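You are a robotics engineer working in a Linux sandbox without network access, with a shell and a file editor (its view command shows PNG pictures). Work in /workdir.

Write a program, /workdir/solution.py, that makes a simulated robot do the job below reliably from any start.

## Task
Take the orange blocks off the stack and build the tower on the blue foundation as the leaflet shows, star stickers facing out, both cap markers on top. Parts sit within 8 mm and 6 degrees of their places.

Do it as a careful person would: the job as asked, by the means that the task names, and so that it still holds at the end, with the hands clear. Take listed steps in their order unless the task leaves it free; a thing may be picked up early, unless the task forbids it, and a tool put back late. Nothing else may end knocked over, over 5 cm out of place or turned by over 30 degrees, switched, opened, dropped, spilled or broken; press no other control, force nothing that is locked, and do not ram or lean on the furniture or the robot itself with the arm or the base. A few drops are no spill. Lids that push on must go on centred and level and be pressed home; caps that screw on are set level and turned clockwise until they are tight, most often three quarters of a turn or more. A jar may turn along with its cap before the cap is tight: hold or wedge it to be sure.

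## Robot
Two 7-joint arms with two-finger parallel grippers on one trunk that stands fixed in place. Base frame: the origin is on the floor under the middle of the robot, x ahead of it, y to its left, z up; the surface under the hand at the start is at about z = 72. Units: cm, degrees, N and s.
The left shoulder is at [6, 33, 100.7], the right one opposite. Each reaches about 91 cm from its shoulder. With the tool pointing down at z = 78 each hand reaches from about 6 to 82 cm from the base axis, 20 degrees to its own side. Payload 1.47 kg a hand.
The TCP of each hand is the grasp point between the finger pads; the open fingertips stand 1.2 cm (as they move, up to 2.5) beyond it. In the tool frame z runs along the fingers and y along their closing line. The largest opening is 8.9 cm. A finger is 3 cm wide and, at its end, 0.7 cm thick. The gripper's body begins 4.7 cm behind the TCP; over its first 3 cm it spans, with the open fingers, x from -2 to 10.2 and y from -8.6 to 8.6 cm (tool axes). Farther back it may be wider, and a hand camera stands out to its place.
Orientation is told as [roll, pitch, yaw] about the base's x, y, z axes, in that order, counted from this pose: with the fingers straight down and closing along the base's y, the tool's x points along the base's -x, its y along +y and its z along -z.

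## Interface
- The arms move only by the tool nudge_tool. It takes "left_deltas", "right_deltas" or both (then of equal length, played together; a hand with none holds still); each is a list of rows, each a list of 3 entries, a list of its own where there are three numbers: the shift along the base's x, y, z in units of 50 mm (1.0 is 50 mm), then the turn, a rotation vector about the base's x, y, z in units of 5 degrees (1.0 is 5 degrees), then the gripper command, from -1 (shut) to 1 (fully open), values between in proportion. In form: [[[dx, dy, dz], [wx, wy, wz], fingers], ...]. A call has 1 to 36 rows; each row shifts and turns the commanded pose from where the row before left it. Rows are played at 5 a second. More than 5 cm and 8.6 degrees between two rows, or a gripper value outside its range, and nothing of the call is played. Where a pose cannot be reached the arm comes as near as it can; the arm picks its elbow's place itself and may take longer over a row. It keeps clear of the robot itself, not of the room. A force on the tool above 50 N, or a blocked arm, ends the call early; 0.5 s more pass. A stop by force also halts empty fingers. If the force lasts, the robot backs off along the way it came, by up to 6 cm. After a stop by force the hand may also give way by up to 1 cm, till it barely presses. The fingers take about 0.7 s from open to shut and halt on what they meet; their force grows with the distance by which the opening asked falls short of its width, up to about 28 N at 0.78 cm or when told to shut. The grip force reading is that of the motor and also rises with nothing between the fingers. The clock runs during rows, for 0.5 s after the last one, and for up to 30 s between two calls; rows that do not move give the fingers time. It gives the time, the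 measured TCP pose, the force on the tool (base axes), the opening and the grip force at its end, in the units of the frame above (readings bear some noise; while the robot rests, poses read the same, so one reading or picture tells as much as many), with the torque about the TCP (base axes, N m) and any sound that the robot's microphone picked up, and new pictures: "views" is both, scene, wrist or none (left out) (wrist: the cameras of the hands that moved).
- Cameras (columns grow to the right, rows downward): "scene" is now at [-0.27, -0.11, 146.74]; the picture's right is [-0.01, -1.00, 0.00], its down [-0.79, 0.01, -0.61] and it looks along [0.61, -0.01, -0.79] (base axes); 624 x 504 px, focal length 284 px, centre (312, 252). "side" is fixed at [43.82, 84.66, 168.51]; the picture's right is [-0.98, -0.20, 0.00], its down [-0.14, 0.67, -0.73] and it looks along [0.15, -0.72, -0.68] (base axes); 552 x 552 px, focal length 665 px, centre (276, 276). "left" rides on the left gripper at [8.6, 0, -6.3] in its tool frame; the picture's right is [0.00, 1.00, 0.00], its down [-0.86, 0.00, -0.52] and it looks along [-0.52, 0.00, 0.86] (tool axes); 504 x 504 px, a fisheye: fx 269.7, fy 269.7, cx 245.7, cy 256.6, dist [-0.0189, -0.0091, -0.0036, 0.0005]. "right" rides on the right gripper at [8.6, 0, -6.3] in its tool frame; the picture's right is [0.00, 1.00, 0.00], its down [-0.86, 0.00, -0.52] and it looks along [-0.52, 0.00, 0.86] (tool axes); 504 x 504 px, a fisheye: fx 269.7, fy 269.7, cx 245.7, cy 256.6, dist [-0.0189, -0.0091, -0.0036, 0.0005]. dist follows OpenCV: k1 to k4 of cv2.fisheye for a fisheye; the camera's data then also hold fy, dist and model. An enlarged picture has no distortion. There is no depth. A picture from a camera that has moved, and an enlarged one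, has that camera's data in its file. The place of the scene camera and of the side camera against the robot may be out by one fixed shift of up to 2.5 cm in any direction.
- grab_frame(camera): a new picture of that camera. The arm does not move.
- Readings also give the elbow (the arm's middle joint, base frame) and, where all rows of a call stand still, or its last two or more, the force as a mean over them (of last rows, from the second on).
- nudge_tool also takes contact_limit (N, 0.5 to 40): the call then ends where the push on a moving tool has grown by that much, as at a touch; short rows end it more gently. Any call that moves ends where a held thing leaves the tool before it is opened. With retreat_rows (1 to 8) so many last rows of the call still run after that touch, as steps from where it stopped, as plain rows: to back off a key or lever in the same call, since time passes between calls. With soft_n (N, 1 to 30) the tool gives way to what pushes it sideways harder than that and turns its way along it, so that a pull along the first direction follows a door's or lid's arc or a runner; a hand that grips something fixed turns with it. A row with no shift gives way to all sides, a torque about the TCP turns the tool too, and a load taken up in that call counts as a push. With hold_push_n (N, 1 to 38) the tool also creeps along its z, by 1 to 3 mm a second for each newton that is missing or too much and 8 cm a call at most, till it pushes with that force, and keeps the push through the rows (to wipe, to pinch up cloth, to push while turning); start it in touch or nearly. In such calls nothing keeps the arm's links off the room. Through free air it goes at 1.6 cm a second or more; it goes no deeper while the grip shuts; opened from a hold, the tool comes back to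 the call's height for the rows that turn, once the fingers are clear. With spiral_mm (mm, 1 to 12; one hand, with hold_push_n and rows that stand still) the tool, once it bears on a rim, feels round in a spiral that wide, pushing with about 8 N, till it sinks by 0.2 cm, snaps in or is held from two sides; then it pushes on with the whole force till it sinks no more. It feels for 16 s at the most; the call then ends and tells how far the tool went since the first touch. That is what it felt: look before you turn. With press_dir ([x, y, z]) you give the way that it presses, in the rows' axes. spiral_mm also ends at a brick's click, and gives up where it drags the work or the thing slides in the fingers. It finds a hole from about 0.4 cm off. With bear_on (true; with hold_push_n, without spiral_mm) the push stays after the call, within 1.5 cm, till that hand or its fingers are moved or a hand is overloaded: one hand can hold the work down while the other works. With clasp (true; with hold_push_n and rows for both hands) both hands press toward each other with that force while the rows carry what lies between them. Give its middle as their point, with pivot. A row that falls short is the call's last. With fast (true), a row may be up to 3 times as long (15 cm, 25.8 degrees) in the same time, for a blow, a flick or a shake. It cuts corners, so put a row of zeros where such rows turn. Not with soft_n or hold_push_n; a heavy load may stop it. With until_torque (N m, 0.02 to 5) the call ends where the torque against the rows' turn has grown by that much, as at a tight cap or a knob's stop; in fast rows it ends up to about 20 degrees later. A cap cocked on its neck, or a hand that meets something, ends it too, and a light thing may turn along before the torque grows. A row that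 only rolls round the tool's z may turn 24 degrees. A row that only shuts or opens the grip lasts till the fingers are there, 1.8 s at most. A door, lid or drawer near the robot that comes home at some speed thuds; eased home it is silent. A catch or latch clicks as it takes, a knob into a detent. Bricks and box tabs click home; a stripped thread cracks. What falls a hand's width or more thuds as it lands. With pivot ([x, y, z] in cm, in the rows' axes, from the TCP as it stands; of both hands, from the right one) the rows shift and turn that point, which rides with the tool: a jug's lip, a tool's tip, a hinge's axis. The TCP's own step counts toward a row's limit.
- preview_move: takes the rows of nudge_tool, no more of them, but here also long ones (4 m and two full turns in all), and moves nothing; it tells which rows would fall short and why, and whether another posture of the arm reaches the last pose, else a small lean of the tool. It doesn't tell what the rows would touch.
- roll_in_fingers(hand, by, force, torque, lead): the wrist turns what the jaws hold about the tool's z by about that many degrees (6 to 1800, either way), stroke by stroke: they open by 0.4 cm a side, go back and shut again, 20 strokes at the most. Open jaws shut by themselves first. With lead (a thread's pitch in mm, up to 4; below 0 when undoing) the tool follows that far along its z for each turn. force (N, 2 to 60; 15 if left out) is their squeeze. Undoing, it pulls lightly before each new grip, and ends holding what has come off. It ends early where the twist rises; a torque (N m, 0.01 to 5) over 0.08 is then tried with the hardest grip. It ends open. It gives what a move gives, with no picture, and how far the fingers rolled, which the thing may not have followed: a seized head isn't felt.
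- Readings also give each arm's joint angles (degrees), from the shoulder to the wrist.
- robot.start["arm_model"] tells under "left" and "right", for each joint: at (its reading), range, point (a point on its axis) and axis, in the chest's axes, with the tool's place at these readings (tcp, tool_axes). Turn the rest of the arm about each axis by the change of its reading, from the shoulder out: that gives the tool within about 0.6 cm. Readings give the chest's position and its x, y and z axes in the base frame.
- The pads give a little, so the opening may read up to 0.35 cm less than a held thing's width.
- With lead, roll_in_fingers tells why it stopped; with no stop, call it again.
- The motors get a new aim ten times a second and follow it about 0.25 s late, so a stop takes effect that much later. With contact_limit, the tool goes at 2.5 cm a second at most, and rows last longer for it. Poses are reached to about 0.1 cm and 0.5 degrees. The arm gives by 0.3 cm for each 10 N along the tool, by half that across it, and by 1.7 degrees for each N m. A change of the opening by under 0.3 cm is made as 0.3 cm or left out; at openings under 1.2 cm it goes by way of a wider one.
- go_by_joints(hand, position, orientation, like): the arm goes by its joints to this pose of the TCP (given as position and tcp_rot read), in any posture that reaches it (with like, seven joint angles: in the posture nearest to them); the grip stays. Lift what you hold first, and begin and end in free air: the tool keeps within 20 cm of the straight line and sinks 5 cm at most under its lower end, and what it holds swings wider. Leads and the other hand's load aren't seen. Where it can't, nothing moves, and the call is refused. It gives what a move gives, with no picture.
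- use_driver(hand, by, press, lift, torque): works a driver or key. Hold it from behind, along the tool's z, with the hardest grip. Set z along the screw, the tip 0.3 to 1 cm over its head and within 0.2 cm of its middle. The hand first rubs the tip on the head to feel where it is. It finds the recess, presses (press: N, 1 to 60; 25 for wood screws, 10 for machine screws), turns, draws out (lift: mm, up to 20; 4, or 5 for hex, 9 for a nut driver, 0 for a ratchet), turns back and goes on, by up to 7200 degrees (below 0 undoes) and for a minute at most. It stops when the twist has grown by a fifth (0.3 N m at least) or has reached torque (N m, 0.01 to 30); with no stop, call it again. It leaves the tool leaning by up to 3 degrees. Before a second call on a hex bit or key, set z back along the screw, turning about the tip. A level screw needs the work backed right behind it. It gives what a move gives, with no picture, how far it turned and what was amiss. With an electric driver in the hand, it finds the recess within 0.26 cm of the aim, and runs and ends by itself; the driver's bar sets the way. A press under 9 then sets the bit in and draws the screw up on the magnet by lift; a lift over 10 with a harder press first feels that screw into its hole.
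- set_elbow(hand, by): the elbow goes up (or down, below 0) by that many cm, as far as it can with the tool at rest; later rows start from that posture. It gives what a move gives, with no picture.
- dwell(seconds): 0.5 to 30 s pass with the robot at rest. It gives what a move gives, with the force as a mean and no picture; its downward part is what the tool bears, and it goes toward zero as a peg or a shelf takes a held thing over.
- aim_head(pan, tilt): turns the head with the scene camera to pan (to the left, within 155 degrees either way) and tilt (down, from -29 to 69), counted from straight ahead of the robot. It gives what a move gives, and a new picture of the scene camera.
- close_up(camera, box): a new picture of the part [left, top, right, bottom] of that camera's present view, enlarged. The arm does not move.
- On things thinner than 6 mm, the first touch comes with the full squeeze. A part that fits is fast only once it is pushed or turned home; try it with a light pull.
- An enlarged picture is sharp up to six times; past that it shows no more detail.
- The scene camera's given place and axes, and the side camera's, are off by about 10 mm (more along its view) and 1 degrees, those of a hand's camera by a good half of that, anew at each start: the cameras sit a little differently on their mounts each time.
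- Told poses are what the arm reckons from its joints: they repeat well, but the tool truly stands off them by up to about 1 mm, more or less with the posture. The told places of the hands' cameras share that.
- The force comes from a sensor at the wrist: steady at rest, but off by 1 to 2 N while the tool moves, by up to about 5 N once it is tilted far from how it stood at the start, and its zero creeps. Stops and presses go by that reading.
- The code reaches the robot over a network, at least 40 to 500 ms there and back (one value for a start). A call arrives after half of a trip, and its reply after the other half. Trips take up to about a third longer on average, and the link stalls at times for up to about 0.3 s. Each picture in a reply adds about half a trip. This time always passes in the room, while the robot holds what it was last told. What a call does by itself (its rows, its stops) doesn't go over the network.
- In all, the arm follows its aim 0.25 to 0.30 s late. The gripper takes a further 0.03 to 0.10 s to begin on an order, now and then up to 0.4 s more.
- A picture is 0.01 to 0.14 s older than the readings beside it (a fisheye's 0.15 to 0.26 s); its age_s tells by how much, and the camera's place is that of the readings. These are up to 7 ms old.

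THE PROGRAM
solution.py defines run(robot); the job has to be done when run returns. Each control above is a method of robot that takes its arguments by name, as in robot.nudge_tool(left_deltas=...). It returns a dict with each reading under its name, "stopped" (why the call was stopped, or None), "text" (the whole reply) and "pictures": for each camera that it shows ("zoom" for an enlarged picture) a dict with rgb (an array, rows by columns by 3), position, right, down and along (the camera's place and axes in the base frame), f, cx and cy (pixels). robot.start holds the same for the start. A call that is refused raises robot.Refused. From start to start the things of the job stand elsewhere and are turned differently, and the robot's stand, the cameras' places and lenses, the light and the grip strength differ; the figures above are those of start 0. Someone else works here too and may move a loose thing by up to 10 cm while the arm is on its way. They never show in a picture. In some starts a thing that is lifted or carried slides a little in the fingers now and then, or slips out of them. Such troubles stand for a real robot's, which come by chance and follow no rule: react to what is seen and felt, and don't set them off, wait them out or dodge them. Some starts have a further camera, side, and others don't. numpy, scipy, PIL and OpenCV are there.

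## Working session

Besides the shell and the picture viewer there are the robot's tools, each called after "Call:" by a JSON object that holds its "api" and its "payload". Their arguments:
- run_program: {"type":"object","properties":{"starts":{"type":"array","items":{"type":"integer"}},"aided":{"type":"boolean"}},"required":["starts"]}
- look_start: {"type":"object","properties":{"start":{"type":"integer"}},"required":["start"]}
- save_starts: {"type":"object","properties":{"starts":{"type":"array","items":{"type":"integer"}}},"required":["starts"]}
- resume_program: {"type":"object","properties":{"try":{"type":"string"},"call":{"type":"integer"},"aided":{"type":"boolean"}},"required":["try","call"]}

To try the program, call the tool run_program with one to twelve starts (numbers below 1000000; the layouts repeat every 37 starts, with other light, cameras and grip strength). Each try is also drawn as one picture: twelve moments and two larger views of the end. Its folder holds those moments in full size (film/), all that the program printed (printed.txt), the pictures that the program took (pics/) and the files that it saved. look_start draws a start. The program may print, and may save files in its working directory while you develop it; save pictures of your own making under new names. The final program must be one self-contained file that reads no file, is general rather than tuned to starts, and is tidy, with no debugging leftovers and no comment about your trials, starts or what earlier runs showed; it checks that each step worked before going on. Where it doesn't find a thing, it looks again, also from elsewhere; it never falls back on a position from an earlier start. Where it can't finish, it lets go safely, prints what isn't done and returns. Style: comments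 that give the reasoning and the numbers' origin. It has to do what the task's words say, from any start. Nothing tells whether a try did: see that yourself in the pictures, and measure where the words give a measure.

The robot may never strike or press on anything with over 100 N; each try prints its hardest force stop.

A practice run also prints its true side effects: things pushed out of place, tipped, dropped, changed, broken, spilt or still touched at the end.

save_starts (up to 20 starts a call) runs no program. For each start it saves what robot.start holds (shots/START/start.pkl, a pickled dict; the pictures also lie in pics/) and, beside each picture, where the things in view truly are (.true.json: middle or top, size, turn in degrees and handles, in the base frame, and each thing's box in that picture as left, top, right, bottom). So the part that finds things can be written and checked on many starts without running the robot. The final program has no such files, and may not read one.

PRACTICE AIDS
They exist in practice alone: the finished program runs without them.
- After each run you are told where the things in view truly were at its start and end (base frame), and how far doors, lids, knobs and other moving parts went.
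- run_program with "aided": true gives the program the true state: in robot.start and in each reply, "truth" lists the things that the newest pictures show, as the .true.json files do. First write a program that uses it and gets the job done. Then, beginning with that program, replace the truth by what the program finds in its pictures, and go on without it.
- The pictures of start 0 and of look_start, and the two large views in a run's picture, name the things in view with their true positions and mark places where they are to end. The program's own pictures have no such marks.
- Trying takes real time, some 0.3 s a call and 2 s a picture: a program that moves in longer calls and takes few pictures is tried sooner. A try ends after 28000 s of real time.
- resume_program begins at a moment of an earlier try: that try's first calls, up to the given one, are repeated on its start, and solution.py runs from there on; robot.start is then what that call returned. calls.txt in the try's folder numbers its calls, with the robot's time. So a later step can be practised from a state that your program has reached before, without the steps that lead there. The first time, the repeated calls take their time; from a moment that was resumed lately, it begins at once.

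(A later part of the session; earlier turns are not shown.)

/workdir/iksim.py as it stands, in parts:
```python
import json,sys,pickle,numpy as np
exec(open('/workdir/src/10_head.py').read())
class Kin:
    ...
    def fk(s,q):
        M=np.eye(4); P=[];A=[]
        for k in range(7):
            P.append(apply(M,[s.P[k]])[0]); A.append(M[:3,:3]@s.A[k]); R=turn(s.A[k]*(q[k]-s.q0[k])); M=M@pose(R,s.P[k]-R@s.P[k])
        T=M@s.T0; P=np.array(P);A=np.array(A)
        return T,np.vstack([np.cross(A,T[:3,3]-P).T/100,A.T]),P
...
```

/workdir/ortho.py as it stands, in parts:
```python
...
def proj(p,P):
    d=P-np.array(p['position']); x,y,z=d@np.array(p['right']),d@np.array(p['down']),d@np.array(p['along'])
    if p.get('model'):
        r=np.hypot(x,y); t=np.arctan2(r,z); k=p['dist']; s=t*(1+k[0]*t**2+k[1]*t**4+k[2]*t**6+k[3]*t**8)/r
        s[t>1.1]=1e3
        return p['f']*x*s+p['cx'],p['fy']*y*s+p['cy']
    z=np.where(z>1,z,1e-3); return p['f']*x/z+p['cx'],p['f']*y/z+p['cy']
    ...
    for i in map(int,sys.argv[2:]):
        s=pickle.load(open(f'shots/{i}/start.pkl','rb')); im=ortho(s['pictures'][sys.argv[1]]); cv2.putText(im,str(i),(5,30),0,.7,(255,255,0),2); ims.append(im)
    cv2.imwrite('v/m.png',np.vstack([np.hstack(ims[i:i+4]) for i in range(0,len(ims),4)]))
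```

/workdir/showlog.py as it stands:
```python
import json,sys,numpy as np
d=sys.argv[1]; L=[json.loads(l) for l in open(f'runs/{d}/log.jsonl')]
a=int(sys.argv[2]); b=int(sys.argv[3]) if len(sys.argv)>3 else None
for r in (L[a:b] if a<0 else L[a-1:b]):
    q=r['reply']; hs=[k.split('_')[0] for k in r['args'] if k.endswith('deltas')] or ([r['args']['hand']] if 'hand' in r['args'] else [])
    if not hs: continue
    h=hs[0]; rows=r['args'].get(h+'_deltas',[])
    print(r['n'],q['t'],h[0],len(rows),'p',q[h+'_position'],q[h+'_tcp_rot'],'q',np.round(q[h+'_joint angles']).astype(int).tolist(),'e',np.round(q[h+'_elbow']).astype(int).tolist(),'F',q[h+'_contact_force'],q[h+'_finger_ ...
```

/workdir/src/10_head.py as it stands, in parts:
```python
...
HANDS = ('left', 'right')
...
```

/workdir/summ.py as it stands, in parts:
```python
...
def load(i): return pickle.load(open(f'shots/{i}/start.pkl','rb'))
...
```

```bash
cd /workdir && cat > /tmp/t.py <<'E'
import sys; sys.path.insert(0,'/workdir')
from iksim import *
from ortho import proj
ims=[]
for i,c in ((2,'side'),(10,'side'),(31,'side'),(18,'side'),(20,'side'),(3,'side')):
    st=pickle.load(open(f'shots/{i}/start.pkl','rb')); p=st['pictures'][c]; im=cv2.resize(p['rgb'][...,::-1],None,fx=1,fy=1).copy()
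    for h in HANDS:
        K=Kin(st,h); P=K.P; A=K.A
        if i==2: print(h,P.round(1),A.round(2))
        for k in range(7):
            u,v=proj(p,np.array([P[k]-8*A[k],P[k],P[k]+8*A[k]])); 
            cv2.line(im,(int(u[0]),int(v[0])),(int(u[2]),int(v[2])),(0,0,255),1); cv2.circle(im,(int(u[2]),int(v[2])),2,(255,0,0),-1); cv2.putText(im,str(k+1),(int(u[1]),int(v[1])),0,.5,(0,150,0),2)
    ims.append(im)
cv2.imwrite('v/m.png',np.vstack([np.hstack(ims[:3]),np.hstack(ims[3:])]))
st=pickle.load(open(f'shots/18/start.pkl','rb')); K=Kin(st,'left'); T,J,P=K.fk([162, -68, -108, 75, -22, 44, -59]); print(P.round(1),J[3:].T.round(2))
E
python3 /tmp/t.py
```

```text
left [[  6.   33.  100.7]
 [  6.   33.  100.7]
 [  2.1  36.4 129.5]
 [  6.2  33.2 130.5]
 [ 32.2  13.1 142.6]
 [ 32.2  13.1 142.6]
 [ 38.2   8.4 132.9]] [[ 0.    0.   -1.  ]
 [ 0.66  0.75  0.  ]
 [ 0.13 -0.12 -0.98]
 [ 0.62  0.79 -0.01]
 [-0.78  0.61 -0.13]
 [ 0.61  0.79  0.  ]
 [-0.   -0.    1.  ]]
right [[  6.  -33.  100.7]
 [  6.  -33.  100.7]
 [ -0.3 -48.2 125. ]
 [  3.4 -45.6 127.6]
 [ 29.4 -23.  134.8]
 [ 29.4 -23.  134.8]
 [ 34.8 -17.7 125.1]] [[ 0.    0.    1.  ]
 [-0.92  0.38  0.  ]
 [-0.21 -0.52  0.83]
 [-0.67  0.69  0.26]
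 [ 0.71  0.7  -0.01]
 [-0.7   0.71 -0.  ]
 [ 0.   -0.   -1.  ]]
[[  6.   33.  100.7]
 [  6.   33.  100.7]
 [ 31.8  41.4 111.7]
 [ 34.   36.8 110.2]
 [ 60.9  14.5 107.4]
 [ 60.9  14.5 107.4]
 [ 67.7   4.8 104.3]] [[ 0.    0.   -1.  ]
 [ 0.31 -0.95  0.  ]
 [-0.88 -0.29 -0.37]
 [ 0.24  0.4  -0.88]
 [-0.62  0.76  0.18]
 [ 0.51  0.56 -0.65]
 [-0.03  0.77  0.64]]
```

View /workdir/v/m.png

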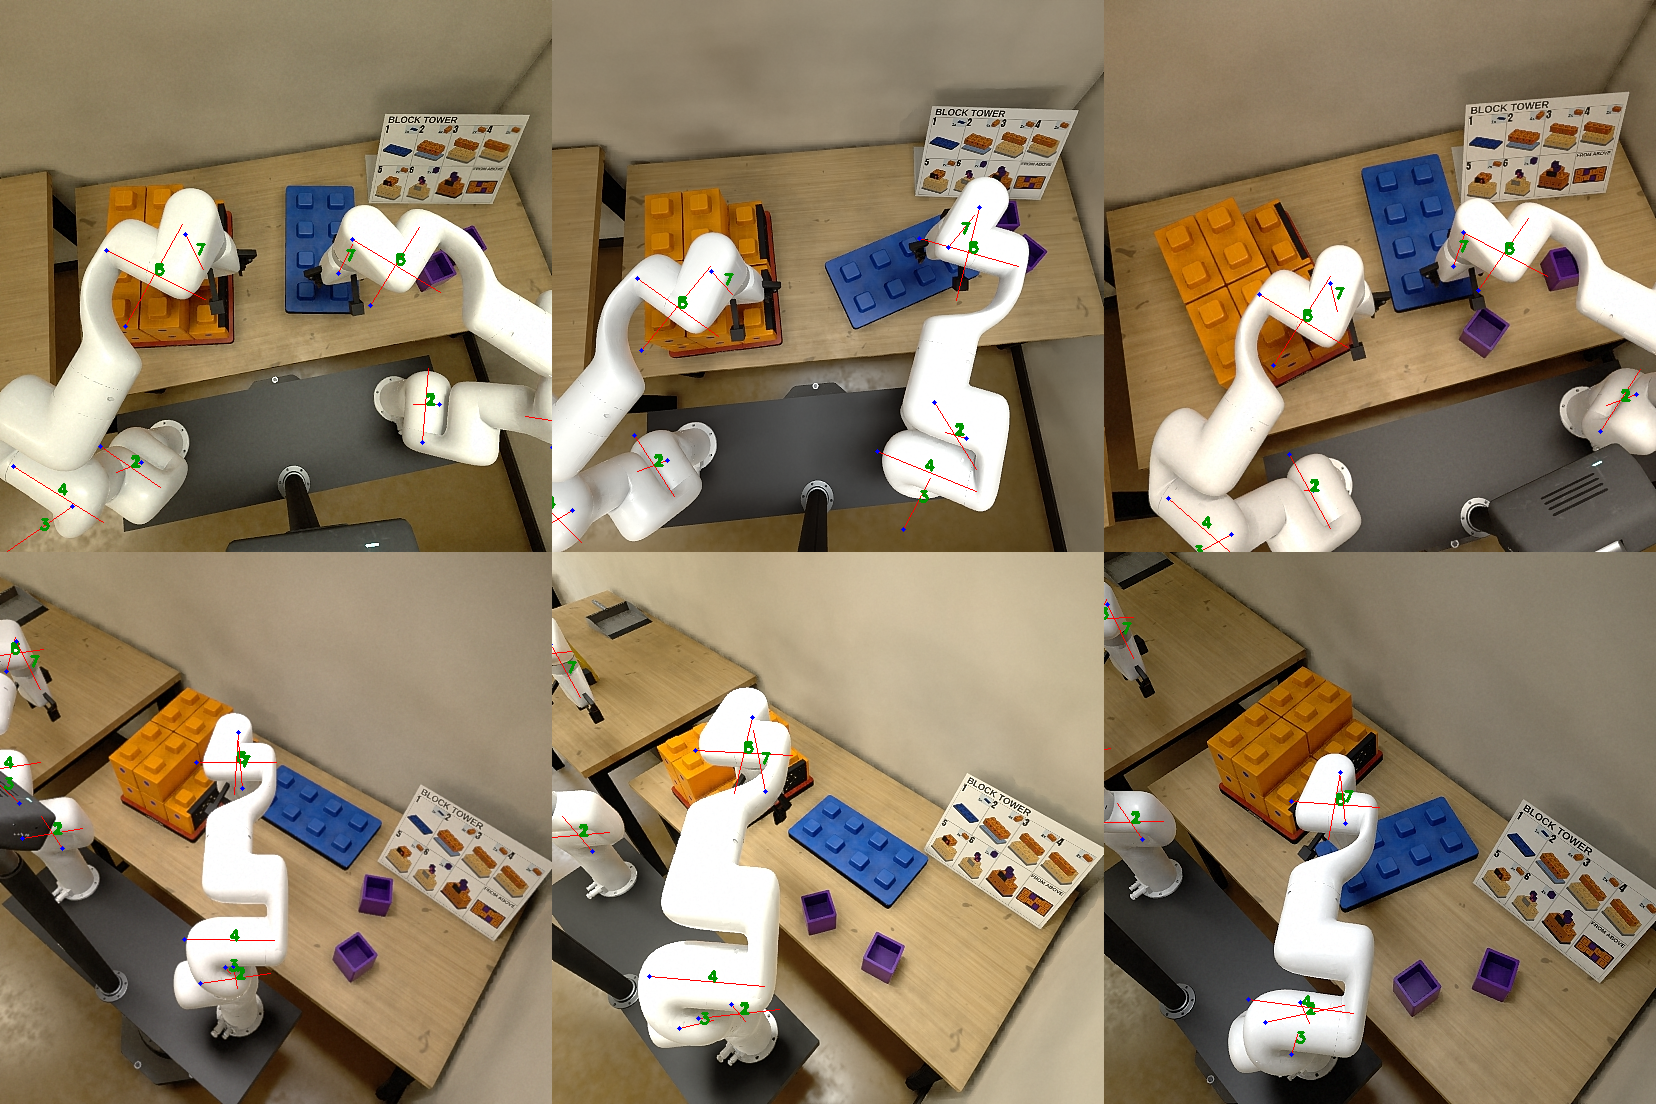

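View /workdir/runs/013_start18/film.png

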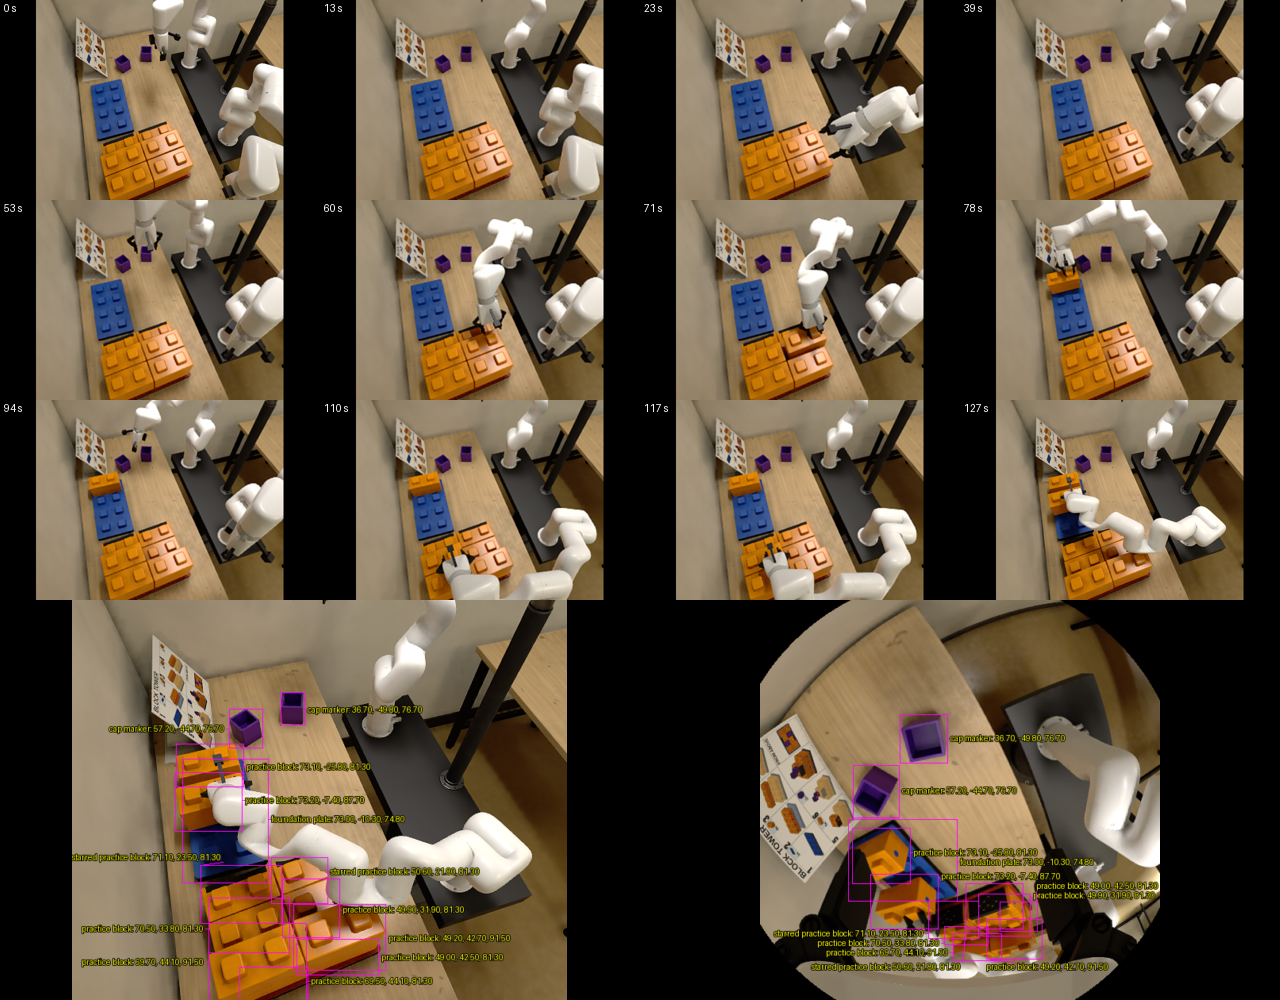

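```bash
cd /workdir
tail -22 runs/013_start14/out.txt; echo; grep -h "in hand" runs/013_*/out.txt | awk '{gsub(/[\[\]]/," "); if ($3>0.25||$3<-0.25||$4>0.25||$4<-0.25||$5>0.25||$5<-0.25|| ($9-$12)>2) print}'; grep -B4 -A3 TROUBLE runs/013_start4/out.txt; python3 showlog.py 013_start13 60 67 | cut -c1-250;  python3 showlog.py 013_start1 160 172 | cut -c1-250; grep -c . runs/013*/out.txt; grep MOVED runs/013*/out.txt
```

```text
   gripped 5.32 [-0.3  0.1  0.8]
   lifted 5.32 [-0.3  0.  -1.6]
   in hand [-0.05  0.09  0.07] yaw 0.2 tilt 0 model tilt 0.3 gap 5.32
   seat [-0.02  0.01  0.01] [-0.2 -0.1 -1.2] stopped in row 15 (left hand): the force
   placed [ 0.05 -0.03 -0.05] -0.0 0
254s step 4, block 1 left lean 40 tip 0 [67.4 43.9 75. ] [ 61.5 -21.2  85.2]
   gripped 5.32 [-1.5  0.4  0.5]
   lifted 5.32 [-1.6  0.5 -1.5]
   in hand [0.01 0.21 0.08] yaw -0.0 tilt 0 model tilt 0.1 gap 5.32
   seat [ 0.   -0.04  0.03] [-0.9  0.3  1.1] stopped in row 15 (left hand): the force
   placed [-0.1  -0.14 -0.05] -0.0 0
292s step 4, block 2 left lean 60 tip 16 [46.8 44.3 75. ] [ 81.2 -15.2  85.2]
   gripped 5.32 [-2.   0.2  0.5]
   lifted 5.32 [-1.8  0.6 -1.6]
   in hand [-0.09  0.07 -0.  ] yaw -0.1 tilt 16 model tilt 15.9 gap 5.32
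   seat [0.72 0.11 4.22] [ 1.9  1.1 -0.9] stopped in row 6 (left hand): the force 
   in hand [-0.06 -0.02  0.06] yaw 0.2 tilt 17 model tilt 17.1 gap 5.32
   seat [0.44 0.31 4.07] [ 1.7  1.2 -0.8] stopped in row 5 (left hand): the force 
   in hand [ 0.07  0.03 -0.01] yaw -0.1 tilt 17 model tilt 16.6 gap 5.32
   seat [0.59 0.44 3.4 ] [ 2.   0.7 -0.6] stopped in row 6 (left hand): the force 
gave up: not seated
done 325.4 real 510

   in hand  -0.01  0.07 -2.03  yaw 0.8 tilt 1 model tilt 0.5 gap 4.69
   in hand  -0.04  0.02 -0.5   yaw 0.2 tilt 1 model tilt 0.2 gap 5.17
   in hand  -0.22  0.09 -0.83  yaw 0.9 tilt 14 model tilt 15.9 gap 5.07
   in hand  -0.13 -0.06 -0.41  yaw -0.0 tilt 0 model tilt 0.2 gap 5.2
   in hand  -0.09 -0.07 -0.31  yaw -0.1 tilt 0 model tilt 0.1 gap 5.25
   in hand  -0.08 -0.01 -0.26  yaw -0.0 tilt 0 model tilt 0.3 gap 5.2
   in hand   0.    0.07 -0.28  yaw 0.1 tilt 4 model tilt 3.9 gap 5.24
   in hand   0.13 -0.01 -0.47  yaw 0.2 tilt 0 model tilt 0.1 gap 5.17
   in hand   0.04 -0.1  -0.47  yaw 0.1 tilt 2 model tilt 0.1 gap 0.82
   in hand [0.01 0.09 0.04] yaw -0.8 tilt 0 model tilt 0.4 gap 5.33
   seat [ 0.    0.01 -0.07] [-0.2 -0.2 -1.5] stopped in row 15 (left hand): the force
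   placed [ 0.08 -0.04 -0.05] -0.0 0
262s step 4, block 2 right lean 50 tip 0 [57.6 35.5 75. ] [ 67.5 -24.   85.2]
   TROUBLE the grip on a block failed 7.4 [52.84 35.87 97.09]
331s step 4, block 2 right lean 50 tip 0 [57.6 35.5 75. ] [ 67.5 -24.   85.2]
   gripped 5.28 [-0.3 -0.6 -0.7]
   lifted 5.28 [-0.1 -0.5 -2.7]
60 157.0 l 4 p [66.05, 15.63, 106.98] [-0.2, 30.0, 90.4] q [33, 32, -42, 69, 50, 90, -97] e [24, 26, 124] F [-0.1, -0.1, -0.2] 8.88 []
61 161.8 l 20 p [46.0, 34.16, 106.93] [-0.1, 14.1, -156.5] q [34, -29, -25, 128, -21, 68, 40] e [-1, 40, 129] F [-0.6, 0.2, 0.4] 8.88 []
62 167.0 l 22 p [29.03, 49.91, 121.98] [-0.2, 0.1, -60.2] q [2, -32, -22, 100, -12, 110, 99] e [-5, 35, 128] F [-0.1, -0.4, 0.1] 8.88 []
64 172.2 l 20 p [43.93, 43.97, 122.0] [0.0, 44.7, -179.7] q [39, -60, -32, 129, -40, 61, 16] e [-10, 50, 119] F [-0.6, 0.1, 0.0] 8.88 []
66 176.0 l 13 p [43.89, 15.99, 121.97] [-0.2, 40.1, 140.0] q [69, -47, -30, 124, -25, 58, 5] e [2, 51, 124] F [-0.3, -0.2, 0.2] 8.88 []
160 404.7 l 20 p [29.04, 50.04, 121.93] [0.0, -0.2, -59.8] q [-6, -31, -18, 101, -9, 109, 96] e [-5, 33, 128] F [-0.5, -0.8, 0.1] 8.87 []
161 411.5 r 30 p [48.67, -36.82, 88.7] [0.3, 29.8, -158.9] q [139, 14, -144, 151, 60, 24, -78] e [6, -29, 130] F [-0.1, 0.2, 0.0] 3.43 []
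163 416.4 r 19 p [50.75, -35.99, 81.12] [0.3, 29.8, -158.9] q [143, -7, -142, 145, 79, 6, -100] e [14, -35, 129] F [0.1, 0.0, -0.1] 3.43 []
164 417.9 r 2 p [50.75, -35.99, 81.11] [0.3, 29.8, -158.9] q [143, -7, -142, 145, 79, 6, -99] e [14, -35, 129] F [0.1, 0.0, 0.0] 0.82 []
165 419.9 r 6 p [50.71, -36.04, 84.76] [0.2, 29.8, -158.9] q [141, 2, -142, 148, 66, 13, -84] e [11, -33, 130] F [0.1, 0.1, -1.0] 0.82 []
166 421.3 r 26 p [51.28, -34.57, 92.53] [0.5, 29.7, -158.9] q [140, 16, -143, 146, 50, 27, -65] e [5, -28, 130] F [-0.2, -0.1, -0.5] 0.0 ['stopped in row 5 (right hand): the held thing left the tool; the commanded pose is now the measured one']
167 423.1 r 2 p [51.31, -34.57, 92.54] [0.4, 29.7, -158.9] q [140, 16, -143, 146, 50, 27, -65] e [5, -28, 130] F [-0.2, -0.1, -0.3] 8.87 []
168 424.6 r 4 p [51.22, -34.57, 95.54] [0.5, 29.7, -158.9] q [138, 21, -144, 145, 48, 33, -62] e [3, -26, 130] F [0.0, 0.2, -0.4] 8.87 []
169 431.1 r 29 p [28.92, -49.94, 122.06] [0.1, 0.2, 60.0] q [84, 38, -150, 100, 20, 113, 57] e [10, -19, 127] F [0.0, -0.1, -0.2] 8.87 []
171 436.2 l 20 p [43.96, 44.05, 121.96] [0.0, 44.9, 179.9] q [32, -56, -31, 130, -33, 57, 10] e [-11, 47, 121] F [-0.3, -1.1, 0.0] 8.87 []
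runs/013_start0/out.txt:49
runs/013_start1/out.txt:77
runs/013_start13/out.txt:20
runs/013_start14/out.txt:54
runs/013_start15/out.txt:13
runs/013_start18/out.txt:13
runs/013_start25/out.txt:80
runs/013_start29/out.txt:74
runs/013_start34/out.txt:37
runs/013_start4/out.txt:76
runs/013_start5/out.txt:49
runs/013_start8/out.txt:74
```

View /workdir/runs/013_start14/film.png

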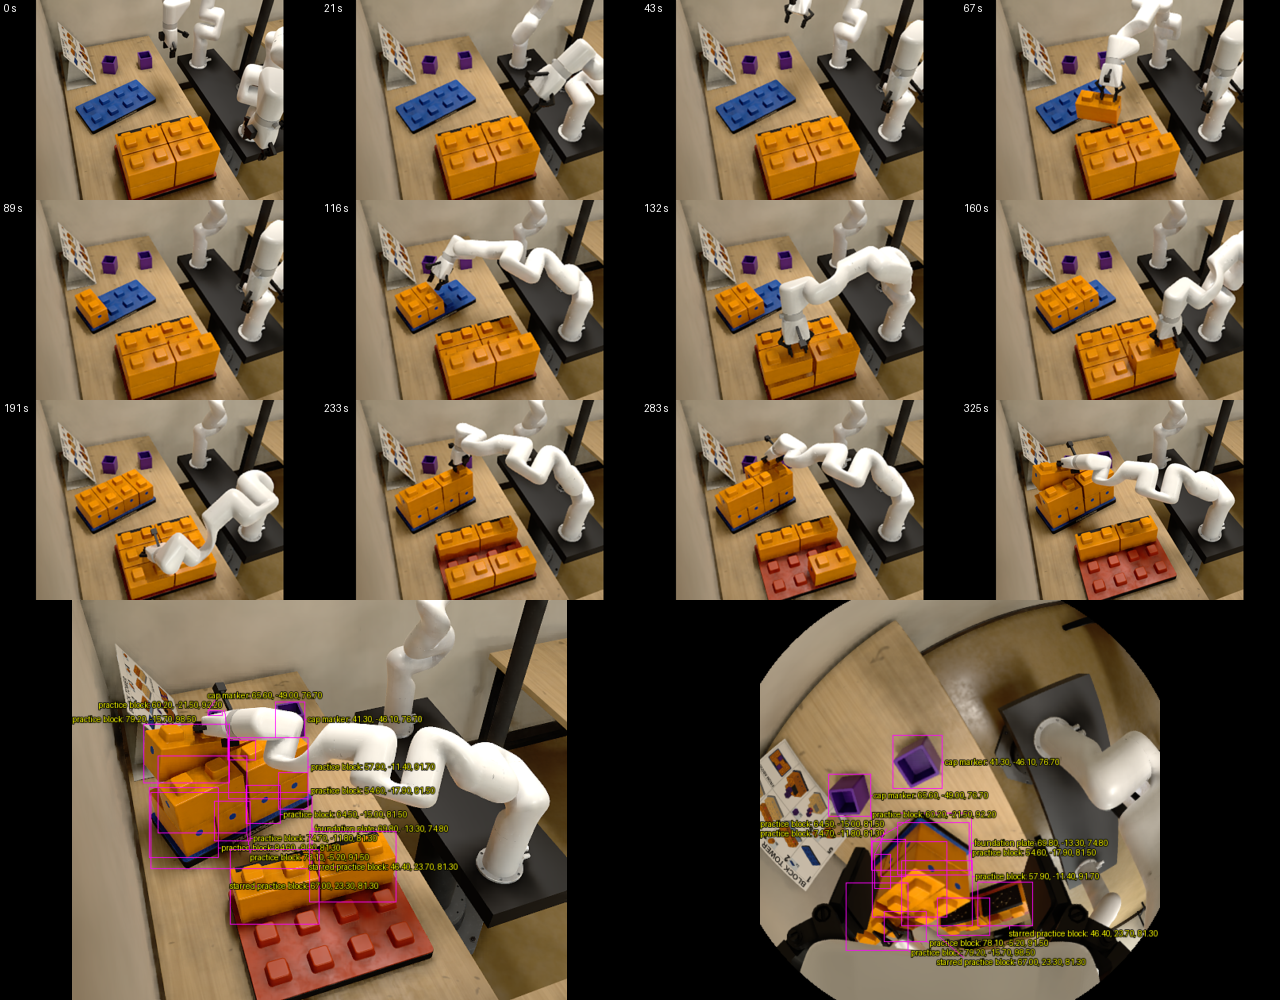

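```bash
cd /workdir && for f in runs/013_*/out.txt; do echo $f $(grep "in hand" $f | awk '{gsub(/[\[\]]/," "); printf "%s(%s) ", $5,$14}'); done; grep -B4 -A3 "2.03" runs/013*/out.txt; python3 showlog.py 013_start13 50 60 | cut -c1-250; python3 - <<'E'
import json
for l in open('/workdir/runs/013_start4/log.jsonl'):
    r=json.loads(l); q=r['reply']
    if 262<q.get('t',0)<290 and r['call']=='nudge_tool': print(r['n'],q['right_position'],q['right_tcp_rot'],q['right_joint angles'],q['right_contact_force'],q['right_finger_gap'],q['extra'])
E
```

```text
runs/013_start0/out.txt 0.05(5.28) 0.04(5.25) -0.08(5.33) 0.06(5.28) 0.08(5.33) 0.04(5.33) 0.03(5.28)
runs/013_start1/out.txt 0.04(5.27) -0.(5.3) -2.03(4.69) 0.04(5.3) -0.5(5.17) 0.01(5.3) -0.83(5.07) 0.04(5.3) 0.05(5.3) -0.(5.3) -0.01(0.82)
runs/013_start13/out.txt -0.12(0.8) 0.05(5.28)
runs/013_start14/out.txt 0.02(5.28) -0.03(5.28) -0.02(5.32) 0.05(5.28) -0.(5.28) 0.07(5.32) 0.08(5.32) -0.(5.32) 0.06(5.32) -0.01(5.32)
runs/013_start15/out.txt 0.06(5.28)
runs/013_start18/out.txt 0.03(5.28)
runs/013_start25/out.txt 0.02(5.28) -0.02(5.28) -0.02(5.28) 0.07(5.33) 0.01(5.33) -0.01(5.33) 0.07(5.33) 0.07(5.33) 0.03(5.33) 0.04(5.33) 0.04(5.33) 0.03(0.79) -0.04(0.79)
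runs/013_start29/out.txt 0.01(5.33) -0.41(5.2) 0.02(5.33) 0.11(5.33) 0.1(5.33) -0.31(5.25) -0.01(5.28) 0.04(5.33) 0.03(5.28) -0.26(5.2) -0.01(0.8) -0.01(0.8)
runs/013_start34/out.txt -0.05(5.29) 0.(5.29) -0.04(5.32) -0.(5.32) 0.08(5.32)
runs/013_start4/out.txt 0.07(5.28) 0.01(5.28) -0.03(5.28) -0.02(5.28) 0.06(5.28) 0.04(5.33) 0.03(5.28) 0.02(5.28) -0.04(5.28) -0.08(5.28) -0.04(0.8) 0.01(0.8)
runs/013_start5/out.txt -0.(5.28) 0.07(5.33) 0.06(5.28) 0.03(5.33) 0.08(5.28) -0.02(5.28) 0.12(5.28)
runs/013_start8/out.txt 0.01(5.27) -0.04(5.3) -0.01(5.3) 0.04(5.27) 0.09(5.3) 0.09(5.27) -0.28(5.24) 0.08(5.27) -0.47(5.17) 0.07(5.3) -0.47(0.82) -0.01(0.82)
runs/013_start1/out.txt-   placed [-0.01  0.04 -0.05] 0.0 0
runs/013_start1/out.txt-122s step 2, block 2 left lean 12 tip 0 [47.7 43.5 85.2] [ 66.4 -10.   75. ]
runs/013_start1/out.txt-   gripped 5.27 [-0.8 -0.8  0.3]
runs/013_start1/out.txt-   lifted 4.69 [ 4.5  0.7 -0.2]
runs/013_start1/out.txt:   in hand [-0.01  0.07 -2.03] yaw 0.8 tilt 1 model tilt 0.5 gap 4.69
runs/013_start1/out.txt-   seat [-0.06  0.05  0.09] [ 0.  -0.8 -1.6] stopped in row 17 (left hand): the force
runs/013_start1/out.txt-   placed [-0.21 -0.07 -0.05] 1.0 0
runs/013_start1/out.txt-156s step 2, block 1 left lean 0 tip 0 [67.9 47.9 85.2] [ 56.7 -13.3  75. ]
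50 128.4 r 19 p [33.16, -49.06, 95.96] [-0.1, 8.7, 146.4] q [-20, -39, -10, 154, -8, 56, 10] e [-8, -29, 127] F [0.0, 0.1, -0.2] 8.88 []
51 133.2 r 20 p [28.99, -50.03, 122.01] [-0.1, 0.0, 60.0] q [-42, -29, 3, 101, 2, 107, 81] e [-1, -26, 129] F [0.2, 0.1, -0.2] 8.88 []
52 138.0 l 20 p [47.14, 38.14, 105.83] [-0.1, 13.7, -155.5] q [27, -26, -26, 128, -19, 64, 33] e [-1, 39, 129] F [-0.2, 0.0, 0.3] 7.4 []
53 142.9 l 20 p [68.61, 24.24, 105.85] [0.4, 30.1, 91.3] q [19, 38, -40, 60, 53, 97, -102] e [27, 29, 121] F [-0.4, 0.0, -0.1] 7.4 []
55 147.9 l 19 p [68.59, 22.02, 98.26] [0.0, 30.2, 91.1] q [26, 38, -41, 74, 54, 86, -108] e [26, 27, 121] F [0.1, -0.1, 0.2] 7.4 []
56 149.5 l 2 p [68.6, 22.04, 98.3] [-0.1, 30.1, 91.0] q [26, 38, -41, 74, 54, 85, -108] e [26, 27, 121] F [-0.4, -0.3, 0.3] 5.28 []
57 151.7 l 7 p [68.61, 20.45, 101.98] [0.0, 30.1, 91.1] q [26, 37, -40, 69, 53, 89, -103] e [26, 27, 122] F [-0.2, 0.4, -1.7] 5.28 []
58 153.7 l 30 p [66.06, 15.59, 103.96] [-0.2, 30.0, 90.4] q [34, 32, -43, 74, 51, 86, -100] e [23, 25, 124] F [-0.3, -0.1, 0.3] 0.0 ['stopped in row 5 (left hand): the held thing left the tool; the commanded pose is now the measured one']
59 155.5 l 2 p [66.06, 15.59, 103.97] [-0.2, 30.0, 90.4] q [34, 32, -43, 74, 51, 86, -100] e [23, 25, 124] F [-0.1, -0.3, 0.7] 8.88 []
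60 157.0 l 4 p [66.05, 15.63, 106.98] [-0.2, 30.0, 90.4] q [33, 32, -42, 69, 50, 90, -97] e [24, 26, 124] F [-0.1, -0.1, -0.2] 8.88 []
109 [28.99, -50.0, 122.01] [0.1, -0.2, 60.3] [-24.4, -28.7, -7.3, 100.8, -3.5, 107.8, 87.9] [0.0, -0.4, 0.0] 8.88 ["left joints allow a turn about the tool's z of: [320.0, -110.0]"]
110 [28.99, -50.01, 122.01] [0.1, -0.2, 60.3] [-24.4, -28.7, -7.2, 100.8, -3.5, 107.8, 87.9] [-0.5, -0.2, 0.0] 8.88 ["left joints allow a turn about the tool's z of: [250.0, -80.0]"]
111 [39.73, -10.88, 101.7] [0.2, 23.3, 152.2] [6.8, -25.3, 32.7, 134.1, -9.3, 58.2, 70.1] [-0.4, -0.7, 0.1] 7.4 ["right joints allow a turn about the tool's z of: [150.0, -260.0]"]
112 [51.58, 32.89, 94.6] [0.1, 49.9, -105.0] [15.2, 63.5, 59.2, 74.2, -56.2, 21.4, 2.4] [-0.1, -0.5, -0.4] 7.4 ["right joints allow a turn about the tool's z of: [240.0, -180.0]"]
114 [52.86, 35.85, 93.41] [1.6, 50.6, -104.1] [24.0, 66.5, 52.7, 63.4, -47.9, 20.8, -4.3] [0.4, -0.8, -1.3] 7.4 ["right joints allow a turn about the tool's z of: [230.0, -180.0]", 'the right forearm leant on something, up to 73 N', 'hardest press of base, trunk or arm so far: 71 N', 'stops so far: 1', 'stopped in row 11 (right hand): the arm was blocked (forearm on something outside); the commanded pose is now the measured one']
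115 [52.87, 35.84, 93.39] [1.6, 50.7, -104.1] [24.0, 66.6, 52.7, 63.5, -48.0, 20.6, -4.3] [0.2, -0.3, -0.6] 7.4 ["right joints allow a turn about the tool's z of: [230.0, -180.0]", 'hardest press of base, trunk or arm so far: 71 N', 'stops so far: 1']
116 [52.84, 35.87, 97.09] [1.6, 50.7, -104.1] [23.9, 63.9, 54.4, 62.4, -46.0, 24.3, -5.2] [-0.2, -0.3, -0.9] 7.4 ["right joints allow a turn about the tool's z of: [230.0, -170.0]", 'hardest press of base, trunk or arm so far: 71 N', 'stops so far: 1']
```

View /workdir/runs/013_start13/film.png

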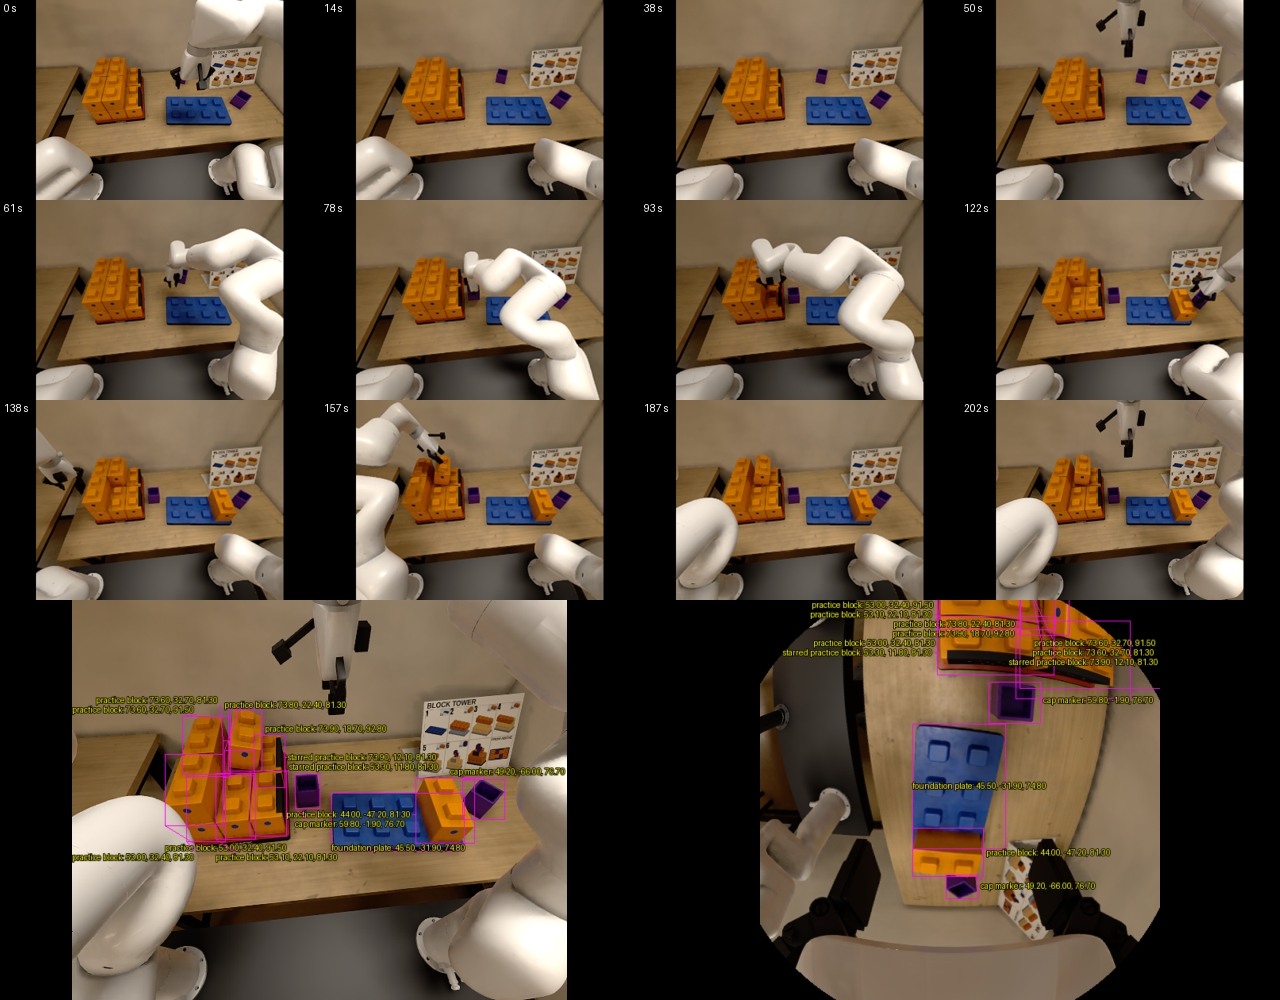

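```bash
cd /workdir && ls && wc -l src/*.py dev/*.py && cat build.sh
```

```text
build.sh
dev
exp
iksim.py
mock0.py
mont.py
offplan.py
ortho.py
pics
reach.py
runs
sheet.py
shots
showlog.py
solution.py
src
start0
summ.py
truth.py
v
  193 src/10_head.py
  163 src/20_motion.py
   90 src/25_arm.py
  259 src/40_plan.py
  152 src/50_job.py
   74 dev/aided.py
   23 dev/log.py
  954 total
#!/bin/bash
# build.sh [aided|dev]: concatenates src/*.py into solution.py
cd /workdir
case "$1" in
  aided) cat src/10_head.py src/20_motion.py src/25_arm.py dev/aided.py src/40_plan.py src/50_job.py dev/log.py > solution.py;;
  dev) cat src/*.py dev/hooks.py > solution.py;;
  *) cat src/*.py > solution.py;;
esac
python3 -c "import ast;ast.parse(open('solution.py').read())"
```

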